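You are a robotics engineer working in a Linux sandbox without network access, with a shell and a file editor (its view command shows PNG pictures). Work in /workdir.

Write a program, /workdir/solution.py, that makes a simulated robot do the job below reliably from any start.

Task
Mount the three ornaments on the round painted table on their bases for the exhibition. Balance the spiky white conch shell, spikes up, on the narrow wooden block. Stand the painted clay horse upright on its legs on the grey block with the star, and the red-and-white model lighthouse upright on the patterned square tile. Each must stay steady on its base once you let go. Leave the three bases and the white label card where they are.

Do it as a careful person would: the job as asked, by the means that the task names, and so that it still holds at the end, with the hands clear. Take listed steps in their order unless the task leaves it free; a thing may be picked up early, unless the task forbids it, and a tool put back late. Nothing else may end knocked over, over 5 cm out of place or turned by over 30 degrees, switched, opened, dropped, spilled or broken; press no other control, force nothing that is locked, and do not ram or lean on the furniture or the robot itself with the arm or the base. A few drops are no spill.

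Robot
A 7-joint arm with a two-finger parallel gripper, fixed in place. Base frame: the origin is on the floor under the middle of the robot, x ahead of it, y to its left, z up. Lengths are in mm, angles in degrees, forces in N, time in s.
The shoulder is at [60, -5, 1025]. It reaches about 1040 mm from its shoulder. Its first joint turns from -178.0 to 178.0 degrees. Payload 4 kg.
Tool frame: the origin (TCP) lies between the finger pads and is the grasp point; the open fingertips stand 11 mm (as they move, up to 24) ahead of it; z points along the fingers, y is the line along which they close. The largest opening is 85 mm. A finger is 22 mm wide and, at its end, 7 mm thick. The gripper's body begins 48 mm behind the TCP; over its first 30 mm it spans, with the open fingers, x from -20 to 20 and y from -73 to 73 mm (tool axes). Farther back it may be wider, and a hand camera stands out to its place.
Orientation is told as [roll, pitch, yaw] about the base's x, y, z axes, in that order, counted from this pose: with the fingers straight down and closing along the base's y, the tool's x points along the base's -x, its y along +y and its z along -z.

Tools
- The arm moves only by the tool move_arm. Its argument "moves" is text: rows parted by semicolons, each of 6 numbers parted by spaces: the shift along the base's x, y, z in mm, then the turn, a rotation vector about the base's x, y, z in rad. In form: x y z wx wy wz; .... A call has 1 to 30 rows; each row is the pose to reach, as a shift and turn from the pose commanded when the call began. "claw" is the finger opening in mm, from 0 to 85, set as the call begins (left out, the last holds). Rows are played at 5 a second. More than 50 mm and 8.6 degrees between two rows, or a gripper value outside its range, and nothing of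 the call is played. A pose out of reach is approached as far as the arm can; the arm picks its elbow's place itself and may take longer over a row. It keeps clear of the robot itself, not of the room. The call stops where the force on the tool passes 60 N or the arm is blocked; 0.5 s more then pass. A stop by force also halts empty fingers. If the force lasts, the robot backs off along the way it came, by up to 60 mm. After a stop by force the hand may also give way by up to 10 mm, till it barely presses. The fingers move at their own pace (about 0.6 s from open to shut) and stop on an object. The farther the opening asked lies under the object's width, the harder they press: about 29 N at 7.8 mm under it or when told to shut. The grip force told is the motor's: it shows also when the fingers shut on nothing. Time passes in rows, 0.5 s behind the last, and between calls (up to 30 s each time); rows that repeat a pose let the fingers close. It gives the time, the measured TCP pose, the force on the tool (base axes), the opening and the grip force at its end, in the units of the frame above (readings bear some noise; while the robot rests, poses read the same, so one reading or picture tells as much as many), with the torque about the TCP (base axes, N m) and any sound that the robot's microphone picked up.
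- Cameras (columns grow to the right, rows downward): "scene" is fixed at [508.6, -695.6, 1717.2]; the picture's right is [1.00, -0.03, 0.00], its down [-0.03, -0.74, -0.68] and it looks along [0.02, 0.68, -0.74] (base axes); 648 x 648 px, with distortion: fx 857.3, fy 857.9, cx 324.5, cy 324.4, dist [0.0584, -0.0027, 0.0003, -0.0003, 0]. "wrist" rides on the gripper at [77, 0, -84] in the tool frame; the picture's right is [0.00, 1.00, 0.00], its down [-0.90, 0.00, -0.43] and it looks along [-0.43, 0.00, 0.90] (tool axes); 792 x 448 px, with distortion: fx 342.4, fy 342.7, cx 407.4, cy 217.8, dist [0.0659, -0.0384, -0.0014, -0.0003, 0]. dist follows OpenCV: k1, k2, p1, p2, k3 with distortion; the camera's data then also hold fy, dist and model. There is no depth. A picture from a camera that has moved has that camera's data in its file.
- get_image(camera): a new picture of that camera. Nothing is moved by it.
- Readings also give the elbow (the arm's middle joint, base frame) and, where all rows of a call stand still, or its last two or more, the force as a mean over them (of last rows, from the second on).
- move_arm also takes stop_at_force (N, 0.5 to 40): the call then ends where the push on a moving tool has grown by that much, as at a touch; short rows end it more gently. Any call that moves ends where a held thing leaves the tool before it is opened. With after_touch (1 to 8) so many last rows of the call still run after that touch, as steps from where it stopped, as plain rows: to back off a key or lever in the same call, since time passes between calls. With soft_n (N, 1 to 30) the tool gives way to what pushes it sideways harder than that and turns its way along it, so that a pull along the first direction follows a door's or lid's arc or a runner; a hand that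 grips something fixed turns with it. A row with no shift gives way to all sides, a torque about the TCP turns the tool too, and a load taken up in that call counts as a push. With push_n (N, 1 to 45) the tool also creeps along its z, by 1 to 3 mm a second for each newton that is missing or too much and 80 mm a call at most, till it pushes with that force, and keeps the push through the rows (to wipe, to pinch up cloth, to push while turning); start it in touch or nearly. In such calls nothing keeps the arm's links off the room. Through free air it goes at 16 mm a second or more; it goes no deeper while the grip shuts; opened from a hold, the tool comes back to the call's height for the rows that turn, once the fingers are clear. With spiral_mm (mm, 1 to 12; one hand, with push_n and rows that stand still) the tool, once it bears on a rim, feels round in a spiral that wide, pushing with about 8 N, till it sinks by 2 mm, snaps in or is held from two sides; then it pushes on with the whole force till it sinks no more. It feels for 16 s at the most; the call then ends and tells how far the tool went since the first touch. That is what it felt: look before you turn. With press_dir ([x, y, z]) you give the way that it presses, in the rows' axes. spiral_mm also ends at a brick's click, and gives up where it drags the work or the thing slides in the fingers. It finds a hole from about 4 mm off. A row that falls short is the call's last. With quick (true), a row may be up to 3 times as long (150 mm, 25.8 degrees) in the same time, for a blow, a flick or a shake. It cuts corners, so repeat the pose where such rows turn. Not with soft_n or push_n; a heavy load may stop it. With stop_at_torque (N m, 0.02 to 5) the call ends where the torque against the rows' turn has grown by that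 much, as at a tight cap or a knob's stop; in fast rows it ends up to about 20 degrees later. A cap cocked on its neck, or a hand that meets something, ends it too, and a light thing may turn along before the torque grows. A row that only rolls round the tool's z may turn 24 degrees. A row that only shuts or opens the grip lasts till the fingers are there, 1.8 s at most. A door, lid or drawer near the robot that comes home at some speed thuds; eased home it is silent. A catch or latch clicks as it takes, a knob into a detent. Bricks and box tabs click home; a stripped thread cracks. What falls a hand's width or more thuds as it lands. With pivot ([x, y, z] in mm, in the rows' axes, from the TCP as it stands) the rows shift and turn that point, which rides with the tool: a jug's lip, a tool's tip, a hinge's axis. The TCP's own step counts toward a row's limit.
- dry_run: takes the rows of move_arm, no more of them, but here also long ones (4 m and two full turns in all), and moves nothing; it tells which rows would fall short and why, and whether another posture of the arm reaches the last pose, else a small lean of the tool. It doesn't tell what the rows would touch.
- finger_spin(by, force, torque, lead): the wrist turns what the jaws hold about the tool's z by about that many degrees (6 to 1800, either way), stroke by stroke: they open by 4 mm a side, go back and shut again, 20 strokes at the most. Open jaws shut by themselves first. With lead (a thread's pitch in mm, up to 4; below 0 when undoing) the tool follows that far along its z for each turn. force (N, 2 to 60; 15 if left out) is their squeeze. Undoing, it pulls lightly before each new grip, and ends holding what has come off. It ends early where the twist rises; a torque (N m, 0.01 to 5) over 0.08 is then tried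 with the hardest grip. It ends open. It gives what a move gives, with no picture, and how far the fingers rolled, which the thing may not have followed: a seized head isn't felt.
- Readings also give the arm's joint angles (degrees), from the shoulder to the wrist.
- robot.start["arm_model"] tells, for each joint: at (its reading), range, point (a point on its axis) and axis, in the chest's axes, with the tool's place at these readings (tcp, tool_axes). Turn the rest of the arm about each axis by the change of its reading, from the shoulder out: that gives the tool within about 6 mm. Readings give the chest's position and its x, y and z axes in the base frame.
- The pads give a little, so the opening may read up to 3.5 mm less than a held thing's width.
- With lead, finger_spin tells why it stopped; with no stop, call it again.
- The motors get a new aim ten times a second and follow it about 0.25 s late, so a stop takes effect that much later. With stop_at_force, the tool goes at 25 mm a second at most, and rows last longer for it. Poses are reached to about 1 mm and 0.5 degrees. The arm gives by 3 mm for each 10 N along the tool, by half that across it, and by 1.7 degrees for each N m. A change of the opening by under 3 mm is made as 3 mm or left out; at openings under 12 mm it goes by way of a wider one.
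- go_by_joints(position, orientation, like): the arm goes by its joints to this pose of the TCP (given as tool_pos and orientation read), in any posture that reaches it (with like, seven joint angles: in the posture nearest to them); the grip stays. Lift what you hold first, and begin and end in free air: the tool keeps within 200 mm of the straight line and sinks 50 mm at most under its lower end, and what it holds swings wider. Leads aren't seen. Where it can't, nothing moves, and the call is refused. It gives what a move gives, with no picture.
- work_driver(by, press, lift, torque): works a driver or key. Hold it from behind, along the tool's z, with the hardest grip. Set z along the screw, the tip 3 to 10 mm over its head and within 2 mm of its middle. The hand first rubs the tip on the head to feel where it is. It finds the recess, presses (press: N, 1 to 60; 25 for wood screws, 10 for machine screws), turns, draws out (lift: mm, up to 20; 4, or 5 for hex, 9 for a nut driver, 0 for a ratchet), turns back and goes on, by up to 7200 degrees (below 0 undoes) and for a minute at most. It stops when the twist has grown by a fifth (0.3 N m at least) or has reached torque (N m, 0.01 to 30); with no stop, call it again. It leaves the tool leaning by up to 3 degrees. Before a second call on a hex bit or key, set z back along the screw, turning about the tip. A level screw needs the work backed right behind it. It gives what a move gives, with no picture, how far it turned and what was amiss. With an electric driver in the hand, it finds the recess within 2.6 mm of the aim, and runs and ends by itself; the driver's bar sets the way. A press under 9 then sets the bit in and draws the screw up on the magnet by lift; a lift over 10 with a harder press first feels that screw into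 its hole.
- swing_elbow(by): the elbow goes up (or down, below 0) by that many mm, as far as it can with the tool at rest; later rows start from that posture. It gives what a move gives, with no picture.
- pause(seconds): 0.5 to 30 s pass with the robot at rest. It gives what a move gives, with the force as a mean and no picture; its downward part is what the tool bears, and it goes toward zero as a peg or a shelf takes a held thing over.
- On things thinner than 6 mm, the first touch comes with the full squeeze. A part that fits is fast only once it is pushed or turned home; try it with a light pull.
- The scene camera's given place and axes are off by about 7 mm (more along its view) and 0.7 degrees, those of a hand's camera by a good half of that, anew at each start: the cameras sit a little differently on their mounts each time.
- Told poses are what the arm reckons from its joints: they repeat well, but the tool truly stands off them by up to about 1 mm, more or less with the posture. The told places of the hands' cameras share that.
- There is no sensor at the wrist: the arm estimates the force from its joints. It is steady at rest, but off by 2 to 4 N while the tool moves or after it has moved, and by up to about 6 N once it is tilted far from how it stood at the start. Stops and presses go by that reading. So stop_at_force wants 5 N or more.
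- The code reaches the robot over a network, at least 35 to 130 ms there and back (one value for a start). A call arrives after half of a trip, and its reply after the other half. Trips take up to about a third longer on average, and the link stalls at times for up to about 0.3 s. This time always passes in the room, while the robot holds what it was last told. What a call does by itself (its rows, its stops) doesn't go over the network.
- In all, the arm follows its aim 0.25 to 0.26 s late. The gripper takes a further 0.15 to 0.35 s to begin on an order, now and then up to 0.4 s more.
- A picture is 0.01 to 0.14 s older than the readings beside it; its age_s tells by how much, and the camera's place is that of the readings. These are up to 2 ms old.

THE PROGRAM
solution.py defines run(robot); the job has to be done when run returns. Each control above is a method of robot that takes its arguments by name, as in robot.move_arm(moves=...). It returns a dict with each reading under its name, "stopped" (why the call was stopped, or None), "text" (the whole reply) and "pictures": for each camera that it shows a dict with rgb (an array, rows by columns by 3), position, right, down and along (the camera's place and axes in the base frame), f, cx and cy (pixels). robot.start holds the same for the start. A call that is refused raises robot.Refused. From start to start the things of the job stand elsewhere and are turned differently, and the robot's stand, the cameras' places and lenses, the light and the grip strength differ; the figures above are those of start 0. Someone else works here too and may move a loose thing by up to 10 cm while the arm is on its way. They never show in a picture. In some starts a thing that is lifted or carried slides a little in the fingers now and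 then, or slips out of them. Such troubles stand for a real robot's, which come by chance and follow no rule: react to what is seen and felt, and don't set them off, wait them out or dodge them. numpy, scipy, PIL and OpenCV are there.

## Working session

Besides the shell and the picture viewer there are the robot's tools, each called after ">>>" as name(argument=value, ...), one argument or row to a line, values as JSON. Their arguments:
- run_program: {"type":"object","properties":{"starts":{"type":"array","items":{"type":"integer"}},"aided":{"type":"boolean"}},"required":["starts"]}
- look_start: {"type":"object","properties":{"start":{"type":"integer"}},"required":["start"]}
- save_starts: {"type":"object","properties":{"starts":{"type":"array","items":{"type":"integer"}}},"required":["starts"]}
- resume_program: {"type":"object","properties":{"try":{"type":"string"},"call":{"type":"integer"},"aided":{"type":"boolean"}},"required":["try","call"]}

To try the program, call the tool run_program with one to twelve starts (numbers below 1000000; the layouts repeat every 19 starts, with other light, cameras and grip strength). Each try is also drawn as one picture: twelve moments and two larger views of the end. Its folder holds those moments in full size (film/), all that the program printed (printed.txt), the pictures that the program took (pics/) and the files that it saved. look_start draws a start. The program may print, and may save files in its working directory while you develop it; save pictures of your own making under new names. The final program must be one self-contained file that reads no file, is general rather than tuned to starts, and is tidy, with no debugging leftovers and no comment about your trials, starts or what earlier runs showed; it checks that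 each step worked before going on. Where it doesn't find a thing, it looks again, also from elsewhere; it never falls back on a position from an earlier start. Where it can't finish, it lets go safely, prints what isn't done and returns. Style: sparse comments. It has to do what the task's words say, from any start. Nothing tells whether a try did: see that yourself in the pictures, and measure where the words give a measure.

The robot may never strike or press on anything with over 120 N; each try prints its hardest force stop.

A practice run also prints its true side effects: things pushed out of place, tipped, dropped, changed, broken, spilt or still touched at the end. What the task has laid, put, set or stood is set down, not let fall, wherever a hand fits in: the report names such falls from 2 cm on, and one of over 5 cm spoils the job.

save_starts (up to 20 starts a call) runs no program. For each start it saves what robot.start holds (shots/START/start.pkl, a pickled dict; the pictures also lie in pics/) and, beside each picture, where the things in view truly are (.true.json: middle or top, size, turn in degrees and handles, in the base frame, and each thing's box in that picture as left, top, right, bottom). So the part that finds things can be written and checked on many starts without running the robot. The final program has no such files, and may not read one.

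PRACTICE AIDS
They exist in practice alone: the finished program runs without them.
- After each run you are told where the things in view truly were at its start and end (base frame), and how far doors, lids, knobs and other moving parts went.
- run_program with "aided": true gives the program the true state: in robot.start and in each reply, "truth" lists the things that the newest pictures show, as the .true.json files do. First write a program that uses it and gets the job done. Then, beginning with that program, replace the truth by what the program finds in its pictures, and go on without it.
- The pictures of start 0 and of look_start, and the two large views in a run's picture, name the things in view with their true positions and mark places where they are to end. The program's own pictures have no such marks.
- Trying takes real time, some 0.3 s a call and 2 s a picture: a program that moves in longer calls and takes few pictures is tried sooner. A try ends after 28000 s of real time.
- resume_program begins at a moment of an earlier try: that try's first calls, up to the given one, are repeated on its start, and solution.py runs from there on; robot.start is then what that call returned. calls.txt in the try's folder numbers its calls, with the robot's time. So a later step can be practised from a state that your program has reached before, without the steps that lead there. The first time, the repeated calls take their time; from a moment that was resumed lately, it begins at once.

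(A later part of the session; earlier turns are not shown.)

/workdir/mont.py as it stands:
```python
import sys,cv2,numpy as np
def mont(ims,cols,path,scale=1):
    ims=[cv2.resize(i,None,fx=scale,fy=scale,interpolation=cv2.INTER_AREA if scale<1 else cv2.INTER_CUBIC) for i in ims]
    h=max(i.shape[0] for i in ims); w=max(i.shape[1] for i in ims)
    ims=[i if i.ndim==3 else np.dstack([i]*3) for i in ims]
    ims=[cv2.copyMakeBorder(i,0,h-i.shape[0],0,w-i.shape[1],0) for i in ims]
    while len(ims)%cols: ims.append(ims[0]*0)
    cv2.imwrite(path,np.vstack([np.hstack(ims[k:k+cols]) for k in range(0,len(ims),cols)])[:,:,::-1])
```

```bash
cd /workdir; cat src/c_arm.py src/c_scene.py
```

```text
# ---------------------------------------------------------------- arm

DOWNWARD = np.diag([-1.0, 1.0, -1.0, 1.0])
UPPER_ARM, FOREARM, HAND_LENGTH = 420.8, 314.3, 309.5


class Trouble(Exception):
    """A step that did not work."""


def state_of(pose):
    """A tool pose as x, y, z, its lean from straight down (two angles) and its yaw."""
    axis = np.cross(-UP, pose[:3, 2])
    lean = axis * np.arctan2(np.linalg.norm(axis), -pose[2, 2]) / max(np.linalg.norm(axis), 1e-9)
    return np.r_[pose[:3, 3], np.degrees(lean[:2]), bearing(Rotation.from_rotvec(-lean).apply(-pose[:3, 0]))]


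def pose_of(state):
    lean = np.eye(4)
    lean[:3, :3] = Rotation.from_rotvec(np.radians([state[3], state[4], 0])).as_matrix()
    return shift(state[:3]) @ lean @ turn("z", state[5]) @ DOWNWARD


def posture(pose):
    """The wrist's distance from the shoulder, its bend and its roll, with the elbow up."""
    along, ahead = pose[:3, 2], -pose[:3, 0]
    wrist = pose[:3, 3] - HAND_LENGTH * along - SHOULDER
    reach = np.linalg.norm(wrist)
    sag = np.arccos(np.clip((reach ** 2 + FOREARM ** 2 - UPPER_ARM ** 2) / (2 * reach * FOREARM), -1, 1))
    slope = np.arcsin(wrist[2] / reach) - sag
    forearm = heading(bearing(wrist)) * np.cos(slope) + UP * np.sin(slope)
    roll = np.degrees(np.arctan2(np.cross(forearm, ahead) @ along, -forearm @ ahead))
    return reach, np.degrees(np.arccos(np.clip(forearm @ along, -1, 1))), roll


def reachable(pose):
    reach, bend, roll = posture(pose)
    return 330 < reach < 718 and 20 < bend < 108 and abs(roll) < 158


def eased(pose):
    """The pose, leaned outward as far as it takes to reach it."""
    outward = bearing(pose[:3, 3] - SHOULDER)
    step = shift(pose[:3, 3]) @ turn("z", outward) @ turn("y", -1) @ turn("z", -outward) @ shift(-pose[:3, 3])
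    for _ in range(45):
        if posture(pose)[0] > 712:
            pose = step @ pose
    return pose


def between(start, end, step, swing):
    """States from after the start to the end, at most a step (mm) and a swing (degrees) apart."""
    change = end - start
    count = max(np.linalg.norm(change[:3]) / step, np.linalg.norm(change[3:]) / swing, 1)
    return list(np.linspace(start, end, int(np.ceil(count)) + 1)[1:])


def unwound(start, roll, goal):
    """The goal's state, with its yaw counted the way round that the last joint allows."""
    end = state_of(goal)
    turned = posture(goal)[2] - roll + bearing(end[:3] - SHOULDER) - bearing(start[:3] - SHOULDER)
    end[5] = start[5] + turned + wrap(end[5] - start[5] - turned)
    return end


class Arm:
    def __init__(self, robot):
        self.robot = robot
        self.note(robot.start)

    def note(self, reply):
        self.pose = shift(reply["tool_pos"]) @ turn("xyz", reply["orientation"]) @ DOWNWARD
        self.width = reply["width"]
        self.joints = reply["joint angles"]
        self.stopped = reply["stopped"]
        self.reply = reply

    def play(self, states, **options):
        """Goes through the states until they end or the robot stops."""
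        for first in range(0, len(states), 20):
            rows = []
            for state in states[first:first + 20]:
                pose = pose_of(state)
                turned = Rotation.from_matrix(pose[:3, :3] @ self.pose[:3, :3].T).as_rotvec()
                rows.append(np.r_[pose[:3, 3] - self.pose[:3, 3], turned])
            moves = ";".join(" ".join(f"{value:.4f}" for value in row) for row in rows)
            self.note(self.robot.move_arm(moves=moves, **options))
            if self.stopped:
                return
            if np.linalg.norm(self.pose[:3, 3] - pose[:3, 3]) > 6 or angle_between(self.pose, pose) > 4:
                raise Trouble("the arm fell short")

    def move(self, *goals, step=42, swing=7.5, **options):
        states, roll = [state_of(self.pose)], self.joints[6]
        for goal in goals:
            states += between(states[-1], unwound(states[-1], roll, goal), step, swing)
            roll = posture(goal)[2]
        self.play(states[1:] + states[-1:], **options)

    def follow(self, waypoints):
        states = [state_of(self.pose)]
        for waypoint in waypoints:
            states += between(states[-1], waypoint, 20, 7)
        self.play(states[1:] + states[-1:])

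    def rise(self, height):
        if self.pose[2, 3] < height - 25:
            self.move(eased(shift(0, 0, height - self.pose[2, 3]) @ self.pose), step=25)

    def set_claw(self, opening):
        self.play([state_of(self.pose)] * 4, claw=opening)

    def feel_to(self, goal, beyond, way=None):
        """Goes to the goal and a little beyond it, till it touches. Returns how far short of the goal it is."""
        way = goal[:3, 2] if way is None else way
        short = np.inf
        for _ in range(3):
            before, now = short, state_of(self.pose)
            far = (goal[:3, 3] - now[:3]) @ way
            marks = [unwound(now, self.joints[6], shift(-back * way) @ goal) for back in (min(far, 70), min(far, 8), -beyond)]
            states = between(now, marks[0], 5, 2) + between(marks[0], marks[1], 5, 2) + between(marks[1], marks[2], 2, 2)
            self.play(states + states[-1:], stop_at_force=5.5)
            short = (goal[:3, 3] - self.pose[:3, 3]) @ way
            if not self.stopped or short < 2.5 or before - short < 2:
                break
        return short


# ---------------------------------------------------------------- scene

LEVEL = 10, 10, 0.01, 0.01, 0.01, 15
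LOOSE = 10, 10, 5, 6, 6, 15
IN_HAND = 6, 1.5, 6, 2, 9, 3
CLEAR_Z = TABLE_Z + 190


def judge(model, pose, sights):
    """How many views' worth of the thing is seen, and how well they bear the pose out (over 0.4 is good)."""
    seen, colours, edges = np.array([agreement(model, pose, *sight) for sight in sights]).T
    return seen.sum(), seen @ (edges + 0.1 * np.minimum(colours - 0.5, 0.5)) / max(seen.sum(), 0.05)


def apart(model, pose, other):
    """The farthest that any of the thing lies from where it does in the other pose."""
    points = model.corners if model.period else np.array([0 * UP, model.height * UP])
    return min(np.linalg.norm(carry(pose, points) - carry(other @ turn("z", yaw), points), axis=1).max()
               for yaw in range(0, 360, model.period or 360))


class Scene:
    """Where the table and the things on it were last seen."""

    def __init__(self, arm):
        self.arm = arm
        self.mount = None
        self.poses = {}
        self.doubts = {}
        self.table = find_table([View(picture) for picture in arm.robot.start["pictures"].values()])

    def picture(self):
        picture = self.arm.robot.get_image(camera="wrist")["pictures"]["wrist"]
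        return picture, [carry(self.arm.pose, part) for part in hand_parts(self.arm.width)[:6]]

    def shoot(self, held=None):
        picture, hand = self.picture()
        return Shot(picture, self.mount, self.table, hand, self.parts(held) if held else ())

    def parts(self, *models):
        return [carry(self.poses[model], part) for model in models for part in model.parts]

    def sights(self, model, shots):
        """Each shot with its pixels that no finger or other ornament hides."""
        sights = []
        for shot in shots:
            distance = {m: np.linalg.norm(carry(pose, m.middle) - shot.eye) for m, pose in self.poses.items()}
            limit = distance.get(model, 0) if model in BASE_OF else np.inf
            nearer = [m for m in BASE_OF if m is not model and distance.get(m, np.inf) < limit]
            free = shot.free.copy()
            shot.blank_out(free, self.parts(*nearer), 4)
            sights.append((shot, free))
        return sights

    def level(self, place):
        """The height of the table, or of the base at that place."""
        for base in set(BASE_OF.values()) & set(self.poses):
            if base.depths(carry(np.linalg.inv(self.poses[base]), [[place[0], place[1], TABLE_Z + 3]])).min() < 0:
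                return TABLE_Z + base.height
        return TABLE_Z

    def settle(self, model, pose, sights):
        if model not in BASE_OF:
            return fit(model, pose, sights, LEVEL)
        pose = fit(model, model.resting(pose, self.level(carry(pose, model.middle))), sights, LOOSE)
        level = self.level(pose[:3, 3])
        if tilt_of(pose) > 6 or abs(pose[2, 3] - level) > 5:
            return pose
        return fit(model, shift(pose[:2, 3], level) @ turn("z", bearing(pose[:3, 0])), sights, LEVEL, slacks=(2, 1.2, 1))

    def locate(self, model, shots):
        sights = self.sights(model, shots)
        starts = [self.poses[model]] if model in self.poses else []
        found = []
        for stance in [np.eye(4)] + model.falls:
            for start in starts + guesses(model, stance, sights, self.table, 4):
                pose = self.settle(model, start, sights)
                seen, score = judge(model, pose, sights)
                found.append((score * min(seen / 0.6, 1), pose))
            score, pose = max(found, key=lambda item: item[0])
            starts = []
            if score > 0.45:
                break
        if score > 0.35:
            self.poses[model] = pose
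        else:
            self.poses.pop(model, None)

    def seek_table(self):
        views = [View(self.arm.robot.get_image(camera="scene")["pictures"]["scene"])]
        for azimuth in (-30, 0, 30):
            self.arm.move(pose_of(np.r_[SHOULDER + 480 * heading(azimuth), 0, 0, azimuth + 60]))
            views.append(View(self.picture()[0]))
        self.table = find_table(views)
        if self.table is None:
            raise Trouble("the round table was not seen")

    def survey(self, variant):
        """Looks at the table from all round and finds everything anew."""
        self.arm.rise(CLEAR_Z)
        if self.table is None:
            self.seek_table()
        side = np.sign(self.arm.joints[6]) or 1
        pictures = []
        for yaw, back, height in ((35, 130, 275), (110, 100, 275), (180, 50, 275), (225, 0, 195), (280, 100, 275)):
            yaw = -side * (yaw + 17 * (variant % 3))
            place = self.table - back * heading(bearing(self.table - SHOULDER) + yaw) + (height + 15 * (variant % 2)) * UP
            out = place - SHOULDER
            place[:2] -= out[:2] * max(0, 1 - 660 / np.hypot(*out[:2]))
            self.arm.move(pose_of(np.r_[place, 0, 0, bearing(out) + yaw]))
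            pictures.append(self.picture())
        if self.mount is None:
            self.calibrate(pictures)
        self.locate_all(pictures)

    def locate_all(self, pictures):
        shots = [Shot(picture, self.mount, self.table, hand) for picture, hand in pictures]
        for model in THINGS:
            self.locate(model, shots)
        return shots

    def calibrate(self, pictures):
        shots = [Shot(picture, np.zeros(6), self.table, hand) for picture, hand in pictures]
        table = find_table(shots)
        self.table = self.table if table is None else table
        self.mount = find_mount(shots, self.table)
        shots = self.locate_all(pictures)
        self.mount = find_mount(shots, self.table, self.parts(*self.poses))

    def confirm(self, shot, target, held=None):
        """Follows the target in a new shot, and raises Trouble if anything is not where it was."""
        for model, pose in list(self.poses.items()):
            sights = self.sights(model, [shot])
            if model in (held, LABEL) or judge(model, pose, sights)[0] < (0.1 if model is target else 0.5):
                continue
            now = fit(model, pose, sights, LEVEL)
            seen, score = judge(model, now, sights)
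            if score > (0.36 if model is target and seen > 0.4 else 0.25) and apart(model, now, pose) < 12:
                if model is target and seen > 0.4:
                    self.poses[model] = now
            elif model not in self.doubts or apart(model, self.doubts[model], pose) > 4:
                self.doubts[model] = pose
                raise Trouble(f"the {model.name} is not where it was")

    def follow_held(self, model, grip):
        """A new shot, and the held thing's pose in the hand as that shows it."""
        tool = self.arm.pose
        self.poses[model] = tool @ grip
        shot = self.shoot(model)
        sights = [(shot, shot.free)]
        found = []
        for slide, swing in ((0, 0), (10, 0), (4, 14), (4, -14)):
            pose = fit(model, tool @ shift(0, 0, slide) @ turn("y", swing) @ grip, sights, IN_HAND, tool)
            found.append((judge(model, pose, sights)[1] - 0.0015 * apart(model, pose, tool @ grip), pose))
        score, pose = max(found, key=lambda item: item[0])
        if score > 0.3:
            self.poses[model] = pose
        return shot, np.linalg.inv(tool) @ self.poses[model]

    def mounted(self, model):
        base = BASE_OF[model]
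        if model not in self.poses or base not in self.poses:
            return False
        pose = np.linalg.inv(self.poses[base]) @ self.poses[model]
        feet = carry(pose, model.corners[model.corners[:, 2] < 3])
        within = (np.abs(feet[:, :2]) < base.corners[:, :2].max(axis=0)).all()
        return within and np.hypot(*pose[:2, 3]) < 18 and tilt_of(pose) < 8 and abs(pose[2, 3] - base.height) < 5
```

```bash
cd /workdir; cat src/d_job.py; cat hooks.py; cat rep.sh; cat data.py
```

```text
# ---------------------------------------------------------------- planning

HOVER = 125
NEAR = 75
GAP = 17


class Relief:
    """The heights of the table and of some things on it, widened by safety margins."""
    CELL, HALF, MARGINS = 2.0, 400, (13, 8, 4)

    def __init__(self, scene, without):
        self.corner = scene.table[:2] - self.HALF
        heights = np.full((int(2 * self.HALF / self.CELL),) * 2, TABLE_Z, np.float32)
        for model, pose in scene.poses.items():
            if model not in without:
                points = carry(pose, np.vstack([model.skin, model.corners]))
                np.maximum.at(heights, self.cells(points), points[:, 2])
        discs = [cv2.getStructuringElement(cv2.MORPH_ELLIPSE, (2 * round(m / self.CELL) + 1,) * 2) for m in self.MARGINS]
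        self.heights = [cv2.dilate(heights, disc) for disc in discs]

    def cells(self, points):
        cells = np.clip(np.rint((points[..., :2] - self.corner) / self.CELL), 0, 2 * self.HALF / self.CELL - 1).astype(int)
        return cells[..., 0], cells[..., 1]

    def overlap(self, points, grade=0):
        return (self.heights[grade][self.cells(points)] - points[..., 2]).max(axis=-1)

    def tightness(self, points):
        """0 if the points are well clear of everything, more if they come close, and inf if they touch."""
        for grade, cost in enumerate((0, 1.5, 5)):
            if self.overlap(points, grade) < -1:
                return cost
        return np.inf


@functools.cache
def hand_points(opening):
    parts = hand_parts(opening)
    points = np.vstack(parts + [surface_points(part, 6.0)[0] for part in parts])
    return points[points[:, 2] > -180]


class Grasp:
    """A tool pose in the thing's frame, with the thing's width there and the opening to come with."""

    def __init__(self, pose, width, opening, cost):
        self.pose, self.width, self.opening, self.cost = pose, width, opening, cost

    def swept(self):
        fingers = hand_points(self.width)
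        open_hand = hand_points(self.opening)
        return np.vstack([fingers[fingers[:, 2] > -45]] + [open_hand - back * UP for back in (0, 25, 55, 90)])


def top_grasps(model):
    if model is CONCH:
        return [Grasp(shift(x, 0, 57) @ turn("z", yaw) @ DOWNWARD, 76, 85, abs(x) / 4)
                for x in (0, -7, 7) for yaw in (0, 180)]
    if model is HORSE:
        return [Grasp(shift(-7, 0, 55) @ turn("xy", (roll, lean)) @ shift(0, 0, 7) @ turn("z", yaw) @ DOWNWARD, 35, 64,
                      abs(lean) / 10 + abs(roll) / 4 + yaw / 360)
                for roll in (0, -8, 8, -15, 15, -22, 22) for lean in (0, -12, -24) for yaw in (0, 180)]
    return [Grasp(shift(0, 0, 104) @ turn("z", yaw) @ turn("y", lean) @ shift(0, 0, -6) @ DOWNWARD, 42, 66, abs(lean) / 10)
            for lean in (0, -10, 10, -20, 20, -30, 30) for yaw in range(0, 360, 15)]


def stands_on(scene, model):
    """Poses of the thing on its base, each with a cost."""
    base = scene.poses[BASE_OF[model]]
    top = TABLE_Z + BASE_OF[model].height
    inward = heading(bearing(SHOULDER - base[:3, 3]))
    yaws = {CONCH: (0, -10, 10, -20, 20, -30, 30), HORSE: (0, -10, 10, -20, 20), LIGHTHOUSE: range(0, 180, 15)}[model]
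    # The conch rolls upright by itself, so it may be let go leaning where the block is far away.
    leans = (0, -8, 8, -15, 15, -22, 22) if model is CONCH else (0,)
    offsets = (0,) if model is LIGHTHOUSE else (0, 6, 11)
    return [(abs(lean) / 6 + offset / 3 + (abs(yaw) / 8 if model.period else 0),
             model.resting(shift(offset * inward) @ base @ turn("z", yaw + flip) @ turn("y", lean), top))
            for yaw, flip, lean, offset in itertools.product(yaws, (0, 180), leans, offsets)]


def table_spots(table, radius, spacing):
    steps = np.arange(-(radius // spacing), radius // spacing + 1) * spacing
    return [table + (x, y, 0) for x in steps for y in steps if np.hypot(x, y) <= radius]


def stands_aside(scene, model, avoid):
    """Upright poses of the thing on bare table, away from the things to avoid."""
    here = scene.poses[model]
    others = {m: carry(pose, m.skin[::4])[:, :2] for m, pose in scene.poses.items() if m is not model}
    stands = []
    for spot in table_spots(scene.table, 190, 25):
        gaps = {m: np.linalg.norm(points - spot[:2], axis=1).min() for m, points in others.items()}
        radius = np.hypot(*model.corners.T[:2]).max()
        cramped = sum(max(0, (100 if m in avoid else 50 if m in BASE_OF else 20) + radius - gap) for m, gap in gaps.items())
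        if min(gaps.values(), default=np.inf) > radius + 5 and reachable(pose_of(np.r_[spot + 150 * UP, 0, 0, 180])):
            stands.append((cramped / 10 + np.linalg.norm(spot - here[:3, 3]) / 60, spot))
    return [(cost + abs(yaw) / 90, shift(spot) @ turn("z", bearing(here[:3, 0]) + yaw))
            for cost, spot in sorted(stands, key=lambda stand: stand[0])[:8] for yaw in range(-180, 180, 30)]


def best_stand(relief, model, grasp, stands, tool):
    """The cheapest stand at which the hand, now at the tool pose, can set the thing down in this grasp."""
    best, swept, roll = (np.inf, None), grasp.swept(), posture(tool)[2]
    for cost, stand in sorted(stands, key=lambda item: item[0]):
        if cost >= best[0]:
            break
        goal = stand @ grasp.pose
        if reachable(goal):
            reach, _, goal_roll = posture(goal)
            cost += abs(goal_roll - roll) / 100 + max(0, reach - 700) / 12
            if cost < best[0]:
                cost += relief.tightness(carry(goal, swept))
                cost += relief.tightness(carry(stand, model.skin) + 4 * UP)
                best = min(best, (cost, stand), key=lambda item: item[0])
    return best


def plan_move(scene, model, stands, ignoring=()):
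    """The cheapest grasp from which the thing can be brought to one of the stands, or None."""
    relief = Relief(scene, (model, *ignoring))
    options = []
    for grasp in top_grasps(model):
        tool = scene.poses[model] @ grasp.pose
        if reachable(tool):
            cost = grasp.cost + abs(posture(tool)[2]) / 200 + relief.tightness(carry(tool, grasp.swept()))
            options.append((cost, grasp, tool))
    best = np.inf, None
    for cost, grasp, tool in sorted(options, key=lambda option: option[0]):
        if cost < best[0]:
            best = min(best, (cost + best_stand(relief, model, grasp, stands, tool)[0], grasp), key=lambda item: item[0])
    return best[1]


def carry_path(scene, model, grip, goal):
    """States that take the held thing low over the table and round what stands on it, to over the goal."""
    arm, relief = scene.arm, Relief(scene, (model,))
    body = np.vstack([carry(grip, np.vstack([model.corners, model.skin[::4]])), hand_points(round(arm.width))[::3]])
    first = state_of(arm.pose)
    last = unwound(first, arm.joints[6], goal)
    vias = [(first + last) / 2] + [np.r_[spot[:2], (first + share * (last - first))[2:]]
                                   for spot in table_spots(scene.table, 195, 48) for share in (0, 0.5, 1)]
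    best = np.inf, None
    for via in vias:
        if via is not vias[0] and not reachable(pose_of(via)):
            continue
        states = np.array([first] + between(first, via, 14, 6) + between(via, last, 14, 6))
        points = np.array([carry(pose_of(state), body) for state in states])
        heights = ndimage.maximum_filter1d(states[:, 2] + relief.overlap(points) + GAP, 3)
        drops = points[..., 2].min(axis=1) + heights - states[:, 2] - TABLE_Z
        states[:, 2] = heights
        best = min(best, ((1 + (drops / 30) ** 2).sum(), states), key=lambda item: item[0])
    return best[1]


# ---------------------------------------------------------------- the job

class Job:
    def __init__(self, robot):
        self.arm = Arm(robot)
        self.scene = Scene(self.arm)
        self.held = self.grasp = self.source = None

    def pick(self, model, grasp):
        arm, scene = self.arm, self.scene
        arm.rise(CLEAR_Z)
        hover = eased(scene.poses[model] @ grasp.pose @ shift(0, 0, -HOVER))
        arm.move(eased(shift(0, 0, max(0, CLEAR_Z - hover[2, 3])) @ hover), hover, claw=85)
        scene.confirm(scene.shoot(), model)
        arm.move(eased(scene.poses[model] @ grasp.pose @ shift(0, 0, -NEAR)), step=10, claw=grasp.opening)
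        scene.confirm(scene.shoot(), model)
        goal = scene.poses[model] @ grasp.pose
        # The conch only stays in the fingers when they reach as deep as its spikes allow.
        short = arm.feel_to(goal, 3 if model is CONCH else 0)
        if short > 4:
            arm.move(hover)
            raise Trouble(f"the hand met something on its way to the {model.name}")
        grip = np.linalg.inv(grasp.pose @ shift(0, 0, -short))
        arm.set_claw(0)
        if not (-1.5 if model is CONCH else -8) < arm.width - grasp.width < 12:
            arm.set_claw(grasp.opening)
            arm.move(hover)
            raise Trouble(f"the fingers did not close on the {model.name} as they should")
        self.held, self.source = model, scene.poses[model]
        self.grasp = Grasp(np.linalg.inv(grip), round(arm.width), grasp.opening, 0)

    def check_hold(self):
        if self.arm.stopped and "left the tool" in self.arm.stopped or self.arm.width < self.grasp.width - 18:
            model, self.held = self.held, None
            raise Trouble(f"the {model.name} slipped out of the fingers")

    def look_in_hand(self, target=None):
        shot, grip = self.scene.follow_held(self.held, np.linalg.inv(self.grasp.pose))
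        if apart(self.held, grip, np.linalg.inv(self.grasp.pose)) > 3:
            self.grasp.pose = np.linalg.inv(grip)
        return shot

    def bring(self, stands):
        """Carries the held thing to just over the best of the stands, and returns that."""
        arm, scene, model = self.arm, self.scene, self.held
        _, stand = best_stand(Relief(scene, (model,)), model, self.grasp, stands, arm.pose)
        if stand is None:
            raise Trouble(f"there is no room to set the {model.name} down")
        arm.follow(carry_path(scene, model, np.linalg.inv(self.grasp.pose), stand @ self.grasp.pose))
        self.check_hold()
        if arm.stopped:
            raise Trouble(f"the arm was stopped while it carried the {model.name}")
        return stand

    def let_go(self):
        arm, model = self.arm, self.held
        pose = arm.pose @ np.linalg.inv(self.grasp.pose)
        arm.set_claw(self.grasp.opening)
        self.held, self.scene.poses[model] = None, pose
        arm.move(arm.pose @ shift(0, 0, -30), step=10)
        arm.move(eased(arm.pose @ shift(0, 0, 30 - HOVER)), step=25)

    def set_down(self, stand):
        model = self.held
        short = self.arm.feel_to(stand @ self.grasp.pose, 8, -UP)
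        self.check_hold()
        if not -7 < short < 8:
            self.arm.move(shift(0, 0, GAP) @ self.arm.pose, step=10)
            raise Trouble(f"the {model.name} did not touch down where it should")
        self.let_go()
        self.scene.poses[model] = shift(stand[:2, 3], self.scene.level(stand[:3, 3])) @ turn("z", bearing(stand[:3, 0]))

    def move_thing(self, model, grasp, stands, base=None):
        self.pick(model, grasp)
        self.arm.move(shift(0, 0, GAP) @ self.arm.pose, step=8)
        self.check_hold()
        self.scene.confirm(self.look_in_hand(), None, model)
        stand = self.bring(stands)
        self.scene.confirm(self.look_in_hand(), base, model)
        self.set_down(stand)
        self.arm.set_claw(85)
        self.scene.confirm(self.scene.shoot(), model)

    def put_back(self):
        """Sets a thing that is still held down where it came from, or else where the hand is."""
        try:
            self.set_down(self.bring([(0, self.source)] + stands_aside(self.scene, self.held, ())))
        except Trouble:
            if self.held:
                self.arm.feel_to(self.held.resting(self.arm.pose @ np.linalg.inv(self.grasp.pose), TABLE_Z)
                                 @ self.grasp.pose, 8, -UP)
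                self.let_go()

    def advance(self, model):
        """Mounts the thing, or moves aside another ornament that is in the way."""
        scene, base = self.scene, BASE_OF[model]
        for thing in (model, base):
            if thing not in scene.poses:
                raise Trouble(f"the {thing.name} was not seen")
        stands = stands_on(scene, model)
        grasp = plan_move(scene, model, stands)
        if grasp:
            return self.move_thing(model, grasp, stands, base)
        loose = [m for m in BASE_OF if m is not model and m in scene.poses and not scene.mounted(m)]
        in_the_way = [m for m in loose if plan_move(scene, model, stands, (m,))]
        for other in in_the_way or (loose if plan_move(scene, model, stands, loose) else ()):
            aside = stands_aside(scene, other, (model, base))
            grasp = plan_move(scene, other, aside)
            if grasp:
                return self.move_thing(other, grasp, aside)
        raise Trouble(f"there is no way to bring the {model.name} to its base")

    def work(self):
        scene, setbacks, surveys = self.scene, dict.fromkeys(BASE_OF, 0), 0
        stale = True
        for _ in range(30):
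            model = None
            try:
                if stale:
                    surveys += 1
                    scene.survey(surveys - 1)
                model = next((m for m in BASE_OF if not scene.mounted(m) and setbacks[m] < 6), None)
                if model is None and stale:
                    return
                stale = model is None
                if model:
                    self.advance(model)
            except Trouble as trouble:
                print(f"Looking again: {trouble}.")
                stale = True
                if model:
                    setbacks[model] += 1
                if self.held:
                    self.put_back()


def run(robot):
    job = Job(robot)
    job.work()
    missing = [model.name for model in BASE_OF if not job.scene.mounted(model)]
    print("Not mounted: " + ", ".join(missing) + "." if missing else "All three ornaments stand on their bases.")


import pickle, time, traceback
np.set_printoptions(suppress=True,precision=1,linewidth=200)
LOG=open('log.txt','w'); REC=[]; STATE={'t':0,'truth':{}}
NAMES={'clay horse':HORSE,'lino block':LINO,'small model lighthouse':LIGHTHOUSE,'painted tile':TILE,'conch shell':CONCH,'wooden plaque':BLOCK,'exhibit label':LABEL}
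def log(*a): print(f"{STATE['t']:.0f}",*a,file=LOG,flush=True)
def brief(m,p):
    w=carry(p,m.corners); return np.r_[(w.min(0)+w.max(0))[:2]/2,w[:,2].min()-705,bearing(p[:3,0]),tilt_of(p)]
def tru(m):
    t=STATE['truth'].get(m)
    return '' if t is None else f"true {t['centre'][:2]} {t['foot_top_z'][0]-705} {t['yaw']} {t['tilt']}"
class Spy:
    def __init__(s,r): s.r=r; s.start=r.start; s.Refused=r.Refused; s.n=0
    def __getattr__(s,name):
        def call(**k):
            r=getattr(s.r,name)(**k); s.n+=1
            STATE['t']=r.get('t',STATE['t'])
            if 'truth' in r and name=='get_image': STATE['truth']={NAMES[t['name']]:t for t in r['truth'] if t['name'] in NAMES}
            if name=='get_image':
                j=STATE['job']
                REC.append(dict(n=s.n,pic=r['pictures'][k['camera']],truth=r.get('truth'),tool=j.arm.pose,width=j.arm.width,mount=j.scene.mount,C=j.scene.table,poses={m.name:p for m,p in j.scene.poses.items()},held=j.held and j.held.name))
            elif name!='dry_run':
                ex=[l for l in r['text'].split('\n') if 'reach' in l or 'sound' in l or 'hear' in l or 'microphone' in l]
                log(f' .{s.n}',{a:b for a,b in k.items() if a!='moves'},r['tool_pos'],r['orientation'],'F',r['contact_force'],'w',r['width'],r['grasp_force'],'J',np.round(r['joint angles']).astype(int),(r['stopped'] or '')[:70],*ex)
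            return r
        return call
def hook(cls,name,after):
    f=getattr(cls,name)
    def g(self,*a,**k):
        r=f(self,*a,**k); after(self,r,*a); return r
    setattr(cls,name,g)
_judge=judge
def _la(sc,shots,*a):
    for m in THINGS:
        log('S',m.name,*([brief(m,sc.poses[m]),np.array(judge(m,sc.poses[m],sc.sights(m,shots))).round(2).tolist()] if m in sc.poses else ['MISSING']),tru(m))
hook(Scene,'locate_all',_la)
hook(Scene,'calibrate',lambda sc,r,*a:log('mount',sc.mount[:3],np.degrees(sc.mount[3:]),sc.table))
_confirm=Scene.confirm
def confirm(sc,shot,target,held=None):
    o=[]
    for m,p in sc.poses.items():
        if m is held: continue
        si=sc.sights(m,[shot]); q=fit(m,p,si,LEVEL); a,b=judge(m,q,si)
        if a>.05: o.append(f'{m.name[:5]} {a:.2f} {b:.2f} {apart(m,p,q):.1f}')
    log('C',' | '.join(o))
    _confirm(sc,shot,target,held)
    if target: log('T',target.name,brief(target,sc.poses[target]),tru(target))
Scene.confirm=confirm
def _fh(sc,r,m,grip):
    d=r[1]@np.linalg.inv(grip); c=carry(np.linalg.inv(grip),[0,0,0])
    log('H',m.name,'d',d[:3,3],Rotation.from_matrix(d[:3,:3]).as_rotvec(degrees=True),np.array(judge(m,sc.poses[m],[(r[0],r[0].free)])).round(2).tolist(),brief(m,sc.poses[m]),tru(m))
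hook(Scene,'follow_held',_fh)
hook(Arm,'feel_to',lambda a,r,*x:log('short',round(r,1)))
_ti=Trouble.__init__
def _tinit(s,msg): log('TROUBLE',msg); _ti(s,msg)
Trouble.__init__=_tinit
hook(Job,'__init__',lambda j,r,*a:STATE.update(job=j))
_run=run
def run(robot):
    t=time.time()
    try: _run(Spy(robot))
    finally: log('end',round(time.time()-t)); pickle.dump(REC,open('rec.pkl','wb'))
#!/bin/bash
for d in runs/$1_start*; do echo "== $d $(tail -1 $d/log.txt)"; grep -E "TROUBLE|MISSING|reach|hear|sound|left the" $d/log.txt | cut -c1-200; grep " H " $d/log.txt | python3 -c "
import sys,re
for l in sys.stdin:
    v=[float(x) for g in re.findall(r'\[([^\]]*)\]',l)[:3] for x in g.replace(',',' ').split()]
    if max(map(abs,v[:3]))>3 or max(map(abs,v[3:6]))>3 or v[7]<.4: print('  ',' '.join(l.split()))
"; grep " short " $d/log.txt | awk '{printf "%s ",$3} END{print ""}'; done
from core import *
import pickle,glob,time,os
from mont import mont
np.set_printoptions(suppress=True,precision=2,linewidth=170)
NAMES={'clay horse':HORSE,'lino block':LINO,'small model lighthouse':LIGHTHOUSE,'painted tile':TILE,'conch shell':CONCH,'wooden plaque':BLOCK,'exhibit label':LABEL}
def true_poses(truth):
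    out={}
    for t in truth:
        m=NAMES.get(t['name'])
        if m is None: continue
        p=shift(t['centre'][:2],t['foot_top_z'][0])@turn('z',t['yaw']+(90 if m in (LINO,BLOCK) else 0))
        out[m]=p@shift(-12,0,0) if m is HORSE else p
    return out
FILES=[f for f in sorted(glob.glob('runs/00[89]_start*/shots.pkl')) if '008_start8' not in f]
def scene(f):
    S=pickle.load(open(f,'rb')); last={}
    for s in S[::-1]: last.update(true_poses(s['truth']))
    for s in S:
        last={**last,**true_poses(s['truth'])}; s['poses']=last
        s['tool']=shift(s['pos'])@turn('xyz',s['ori'])@DOWNWARD
    mf=f[:-9]+'mount.npy'
    if not os.path.exists(mf): np.save(mf,find_mount([View(s['pic']) for s in S[:4]],S[0]['C']))
    return S,np.load(mf)

def shots_of(S,m,I=None):
    return [Shot(s['pic'],m,s['C'],[carry(s['tool'],p) for p in hand_parts(s['width'])[:6]]) for s in (S if I is None else [S[i] for i in I])]
def sights_of(model,shots,poses):
    out=[]
    for v in shots:
        fr=v.free.copy(); d=lambda o:np.linalg.norm(carry(poses[o],o.middle)-v.eye)
        for o,q in poses.items():
            if o is not model and o in BASE_OF and (model not in BASE_OF or (model in poses and d(o)<d(model))): v.blank_out(fr,[carry(q,p) for p in o.parts],3)
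        out.append((v,fr))
    return out
def draw(model,pose,shot,free,size=240,half=95):
    c=carry(pose,model.middle); c0=shot.project(c); s=size/2/(half*shot.focal[0]/np.linalg.norm(shot.eye-c))
    M=np.array([[s,0,size/2-s*c0[0]],[0,s,size/2-s*c0[1]]]); im=cv2.warpAffine(shot.rgb,M,(size,size),flags=cv2.INTER_CUBIC)
    for u in outline(model,pose,shot,free)[1]@M[:,:2].T+M[:,2]: cv2.circle(im,tuple(np.round(u).astype(int)),1,(0,200,0),-1)
    return im
def err(model,p,q):
    d=np.linalg.inv(q)@p; return np.r_[d[:2,3],wrap(bearing(d[:3,0]),model.period) if model.period else 0]
BYNAME={m.name:m for m in THINGS}
def rec(run): 
    R=pickle.load(open(f'runs/{run}/rec.pkl','rb'))
    M=[r['mount'] for r in R if r['mount'] is not None]
    for r in R:
        r['mount']=M[-1]; r['C']=R[-1]['C']; r['poses']={BYNAME[k]:p for k,p in r['poses'].items()}; r['held']=BYNAME.get(r['held'])
    return R
def rshot(r):
    return Shot(r['pic'],r['mount'],r['C'],[carry(r['tool'],p) for p in hand_parts(r['width'])[:6]],[carry(r['poses'][r['held']],p) for p in r['held'].parts] if r['held'] else ())
class Sc(Scene):
    def __init__(s,r): s.poses=dict(r['poses']); s.table=r['C']; s.mount=r['mount']; s.doubts={}
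def overlay(model,pose,shot,im=None,col=(0,220,0)):
    im=shot.rgb.copy() if im is None else im
    for u in outline(model,pose,shot,shot.free)[1]: cv2.circle(im,tuple(np.round(u).astype(int)),1,col,-1)
    return im
```

View /workdir/v/a.png

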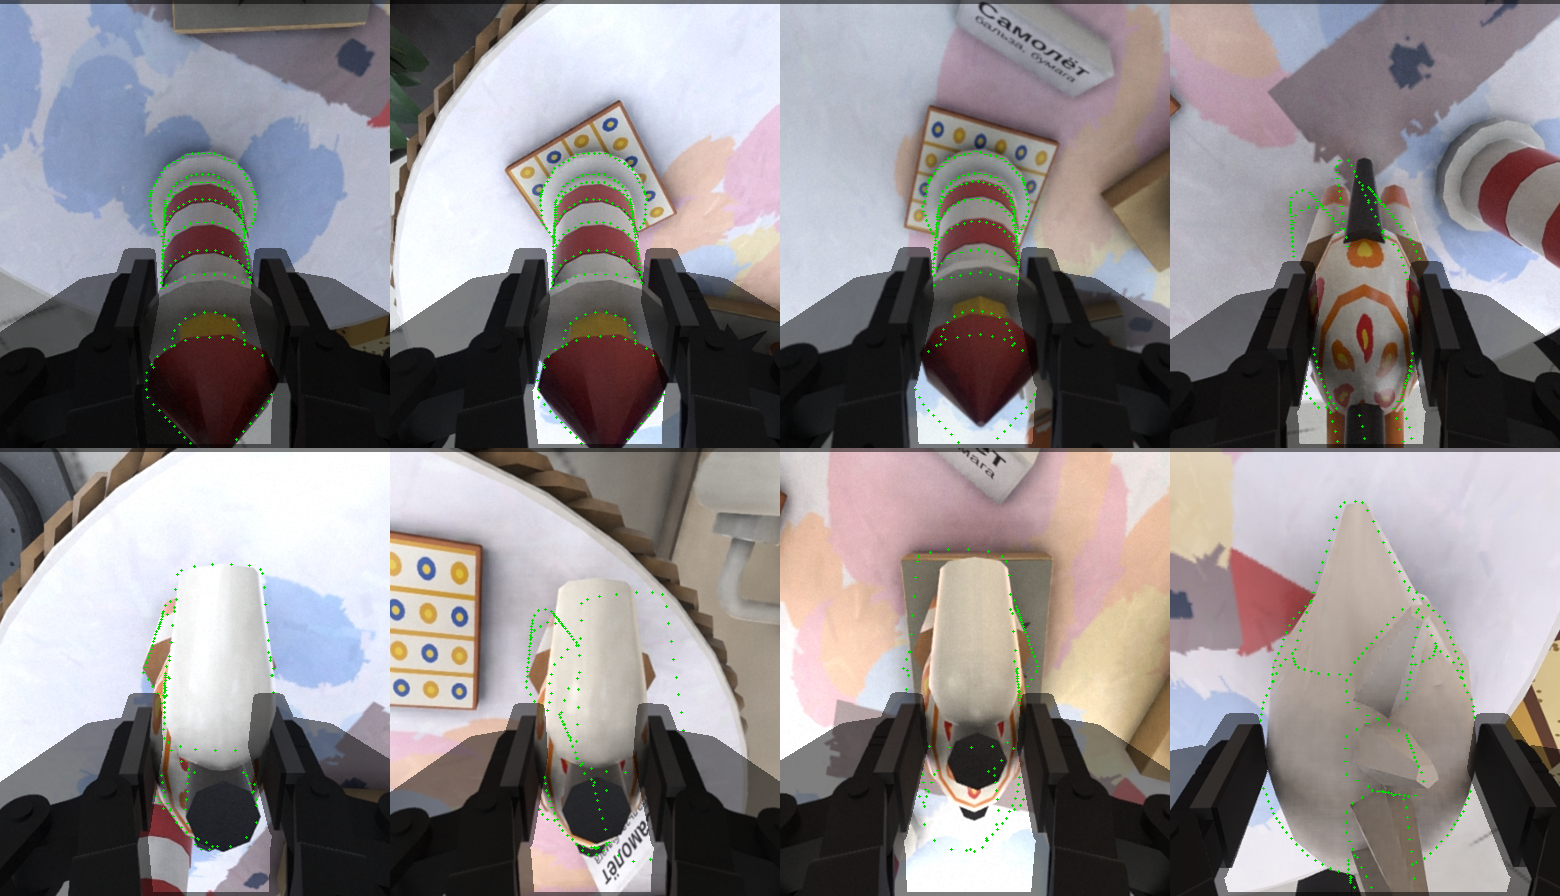

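```bash
cd /workdir; ./rep.sh 011; cat mont.py; cat mk.sh
```

```text
== runs/011_start3 216 end 433
13 S conch shell MISSING true [485.0, -10.0] 0.0 180.0 0
13 S conch shell MISSING true [485.0, -10.0] 0.0 180.0 0
13 TROUBLE the conch shell was not seen
66  .30 {} [526.1, -11.5, 790.6] [-0.2, -0.1, 179.7] F [0.7, -0.6, 1.0] w 47.7 21.3 J [ 10  41  17 102 -18  40  17] stopped in row 5: the held thing left the tool; the commanded pose is 
66 TROUBLE the conch shell slipped out of the fingers
67  .31 {} [525.9, -11.4, 828.8] [-0.2, 0.0, 179.7] F [1.7, -0.8, -1.9] w 16.6 2.9 J [ 11  37  19 100 -16  45  16] stopped in row 2: the held thing left the tool; the commanded pose is 
68  .32 {} [524.7, 19.0, 848.7] [-0.1, 0.0, -161.9] F [1.9, -2.2, -1.5] w 0.0 12.6 J [ 12  34  14  99 -11  48  26] stopped in row 3: the held thing left the tool; the commanded pose is 
90 TROUBLE the conch shell is not where it was
   190 H lighthouse d [0.3 0.4 4.2] [-0. -0.8 -0.1] [0.92, 0.74] [610.4 253.5 19.5 26.2 1. ] true [612.0, 255.0] 18.0 145.0 0
-1.4 -1.4 0.7 0.1 -0.4 0.3 1.4 
== runs/011_start38 178 end 355
33 TROUBLE the conch shell is not where it was
51 S conch shell MISSING true [645.0, -83.0] 0.0 179.0 0
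51 TROUBLE the conch shell was not seen
   120 H clay horse d [-0.1 0.8 -0.9] [ 0.1 3.7 -0.1] [0.78, 0.7] [624.1 47. 31.9 112.9 3.7] true [621.0, 57.0] 29.0 113.0 2
   151 H lighthouse d [-1.4 0.9 7.7] [-0.3 -0.3 0.2] [0.93, 0.63] [748. 133.5 16.8 8.1 0.7] true [750.0, 136.0] 18.0 143.0 0
-1.2 2.3 0.1 2.1 -0.0 -0.8 
== runs/011_start39 194 end 377
111 TROUBLE the lighthouse did not touch down where it should
121 TROUBLE the lighthouse did not touch down where it should
   70 H clay horse d [-0. 0.1 0.2] [ 0.6 0.6 -0.9] [0.93, 0.34] [426.1 232.5 16.9 121.1 0.8] true [422.0, 240.0] 17.0 120.0 0
   106 H lighthouse d [-6.8 0.6 9. ] [ 0.1 2.9 -1.9] [0.98, 0.71] [604.6 314.6 14.7 26.9 3. ] true [606.0, 317.0] 25.0 -135.0 0
-1.3 -1.3 -0.9 -0.5 -0.5 -7.0 -7.2 -7.5 0.3 0.2 
== runs/011_start42 194 end 394
32 TROUBLE the conch shell is not where it was
   138 H clay horse d [ 0.5 0.3 -0.1] [-0.4 0.7 0.7] [0.94, 0.38] [632. 93.8 33.4 27.4 0.9] true [639.0, 97.0] 34.0 28.0 1
   162 H lighthouse d [-4.9 0.2 6.3] [-0.1 1.7 0.4] [0.97, 0.72] [704.9 157.6 8.6 1.2 1.7] true [708.0, 158.0] 16.0 -165.0 0
0.3 0.0 -1.8 -1.6 0.5 -0.9 1.4 -5.7 
== runs/011_start45 132 end 266
-1.5 0.5 -0.2 0.1 0.4 0.1 
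== runs/011_start47 182 end 378
30 TROUBLE the conch shell is not where it was
   123 H clay horse d [ 0.8 -0.3 -3.1] [-0.3 0.5 0. ] [0.66, 0.71] [587.8 250. 20.1 180. 0.1] true [577.0, 250.0] 17.0 180.0 0
   127 H clay horse d [-1.2 0.6 3.6] [0.3 7.2 0. ] [0.69, 0.8] [622.8 152.6 26.7 116. 7.3] true [618.0, 161.0] 19.0 116.0 6
   156 H lighthouse d [ 3. 0. -4.] [ 0.1 -0.5 -1. ] [0.87, 0.68] [777.2 289.8 29. 10.5 0.6] true [777.0, 291.0] 24.0 -174.0 0
-0.2 0.4 -1.1 0.8 0.2 4.3 0.2 4.9 
== runs/011_start49 136 end 288
45  .20 {} [778.6, 94.2, 804.4] [0.0, 8.0, -173.3] F [0.6, -0.7, 2.9] w 60.0 19.4 J [ 7 65  0 42  1 65 -1] stopped in row 16: the held thing left the tool; the commanded pose is
45 TROUBLE the conch shell slipped out of the fingers
46  .21 {} [778.8, 94.9, 849.9] [0.1, 8.0, -173.2] F [0.0, 0.7, 1.5] w 9.5 0.3 J [ 7 63  0 39  1 71 -1] stopped in row 3: the held thing left the tool; the commanded pose is 
   79 H clay horse d [ 0.3 -1.8 1.2] [-4.4 -1.9 -1.8] [0.91, 0.43] [736. 331.3 13.6 101.5 5.1] true [734.0, 339.0] 8.0 100.0 9
-1.2 0.4 -0.7 -1.1 -1.9 
== runs/011_start51 242 end 492
71  .36 {} [685.1, -160.7, 805.3] [0.4, -0.7, -179.6] F [0.5, -0.2, -0.6] w 57.2 37.8 J [-26  63 -33  54  31  71  -1] stopped in row 13: the held thing left the tool; the commanded pose is
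71 TROUBLE the conch shell slipped out of the fingers
72  .37 {} [684.7, -161.5, 853.1] [0.5, -0.6, -179.7] F [-0.6, -0.3, 1.7] w 2.5 24.5 J [-26  60 -33  51  30  76   0] stopped in row 3: the held thing left the tool; the commanded pose is 
74  .38 {} [663.8, -122.4, 877.8] [0.4, -0.5, -156.2] F [0.3, -0.7, -2.3] w 0.0 31.2 J [-27  55 -38  59  32  75  17] stopped in row 4: the held thing left the tool; the commanded pose is 
161  .92 {} [670.4, 92.9, 827.7] [0.0, -0.4, -171.5] F [0.4, -0.4, -2.6] w 0.0 23.1 J [ -6  58 -34  62  31  69 -18] stopped in row 13: the held thing left the tool; the commanded pose is
161 TROUBLE the lighthouse slipped out of the fingers
178 S grey block MISSING true [696.0, -19.0] 0.0 -73.0 0
178 TROUBLE the grey block was not seen
   129 H clay horse d [0.3 0.5 0.4] [0.4 0.2 0.3] [0.94, 0.35] [476.1 95.3 17. 18.2 0.4] true [484.0, 100.0] 17.0 19.0 0
   135 H clay horse d [-2.5 0.8 16.6] [1.8 1.5 0. ] [0.99, 0.49] [696.2 -19.6 15.5 16.5 2.4] true [703.0, -16.0] 16.0 16.0 2
-0.0 0.5 -1.4 -1.5 1.1 0.3 -0.4 0.1 -1.1 -4.3 
== runs/011_start52 154 end 317
89 TROUBLE the clay horse is not where it was
   72 H clay horse d [ 0. -0. 0.] [-0. -0. 0.] [0.68, 0.17] [509.6 177.8 16.8 144.3 0.1] true [503.0, 181.0] 12.0 144.0 15
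   78 H clay horse d [ 0. -0. -0.] [-0. 0. 0.] [0.68, 0.21] [641.3 91.7 33.8 58.4 0.2] true [645.0, 99.0] 29.0 58.0 14
-1.3 -0.0 -0.3 4.1 -0.0 0.1 
== runs/011_start53 163 end 334
   102 H clay horse d [ 0. 0.7 -3.9] [-0.3 1.1 0.2] [0.79, 0.75] [367. 86.2 20. 114.8 1. ] true [363.0, 96.0] 18.0 115.0 0
-1.3 0.0 0.3 0.5 0.3 2.8 -0.2 0.1 
== runs/011_start54 187 end 372
59 TROUBLE the conch shell is not where it was
   43 H lighthouse d [-6.2 0.5 6.3] [ 0.1 2.5 -0.3] [0.96, 0.76] [685. 158.1 9.2 -1.3 2.3] true [687.0, 160.0] 16.0 14.0 1
   126 H clay horse d [-0.5 -0.3 -3.4] [-6.4 1.1 0.4] [0.7, 0.68] [584.7 179.5 19.3 -99. 6.4] true [580.0, 172.0] 16.0 -99.0 8
0.6 -4.9 -0.4 3.4 -0.1 3.1 -0.3 -4.1 
== runs/011_start56 300 end 587
32 TROUBLE the conch shell is not where it was
74  .35 {} [707.9, -3.6, 795.8] [-5.0, 7.1, -158.5] F [-0.6, -1.9, 4.0] w 40.7 37.1 J [-12  58 -19  63  10  57  19] stopped in row 9: the held thing left the tool; the commanded pose is 
74 TROUBLE the conch shell slipped out of the fingers
75  .36 {} [706.6, -3.7, 842.0] [-4.8, 6.9, -158.4] F [0.1, -1.2, -0.3] w 0.0 31.2 J [-12  55 -19  61  10  62  19] stopped in row 3: the held thing left the tool; the commanded pose is 
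112  .55 {} [681.2, -7.3, 779.0] [-0.5, 0.1, -164.9] F [-1.9, 0.3, 2.6] w 61.2 33.0 J [-11  60 -23  64  22  61   3] stopped in row 4: the held thing left the tool; the commanded pose is 
112 TROUBLE the conch shell slipped out of the fingers
114  .56 {} [681.8, -8.7, 827.6] [-0.3, 0.3, -165.0] F [-1.1, -1.3, 3.8] w 4.3 35.9 J [-11  56 -24  62  21  66   4] stopped in row 3: the held thing left the tool; the commanded pose is 
115  .57 {} [664.5, 17.4, 850.5] [0.0, 0.5, -142.7] F [-0.2, -0.5, -0.5] w 0.0 32.0 J [-12  53 -29  66  25  66  21] stopped in row 4: the held thing left the tool; the commanded pose is 
136 TROUBLE the conch shell is not where it was
178  .92 {} [749.1, 7.2, 815.6] [-2.1, 14.4, -132.8] F [-1.0, -2.1, 6.7] w 21.1 38.5 J [-21  66 -45  54  32  63  36] stopped in row 8: the held thing left the tool; the commanded pose is 
178 TROUBLE the conch shell slipped out of the fingers
179  .93 {} [747.9, 7.5, 863.8] [-2.3, 14.3, -132.8] F [-1.6, -1.6, 0.3] w 0.0 30.9 J [-20  63 -45  51  30  68  36] stopped in row 3: the held thing left the tool; the commanded pose is 
-1.4 -1.3 -1.1 -1.2 1.5 0.2 -0.1 -0.2 0.1 
import sys,cv2,numpy as np
def mont(ims,cols,path,scale=1):
    ims=[cv2.resize(i,None,fx=scale,fy=scale,interpolation=cv2.INTER_AREA if scale<1 else cv2.INTER_CUBIC) for i in ims]
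    h=max(i.shape[0] for i in ims); w=max(i.shape[1] for i in ims)
    ims=[i if i.ndim==3 else np.dstack([i]*3) for i in ims]
    ims=[cv2.copyMakeBorder(i,0,h-i.shape[0],0,w-i.shape[1],0) for i in ims]
    while len(ims)%cols: ims.append(ims[0]*0)
    cv2.imwrite(path,np.vstack([np.hstack(ims[k:k+cols]) for k in range(0,len(ims),cols)])[:,:,::-1])
#!/bin/bash
cd /workdir; cat src/[a-d]*.py > core.py
case "$1" in
 dev) cat core.py hooks.py $2 > solution.py;;
 final) cp core.py solution.py;;
esac
```

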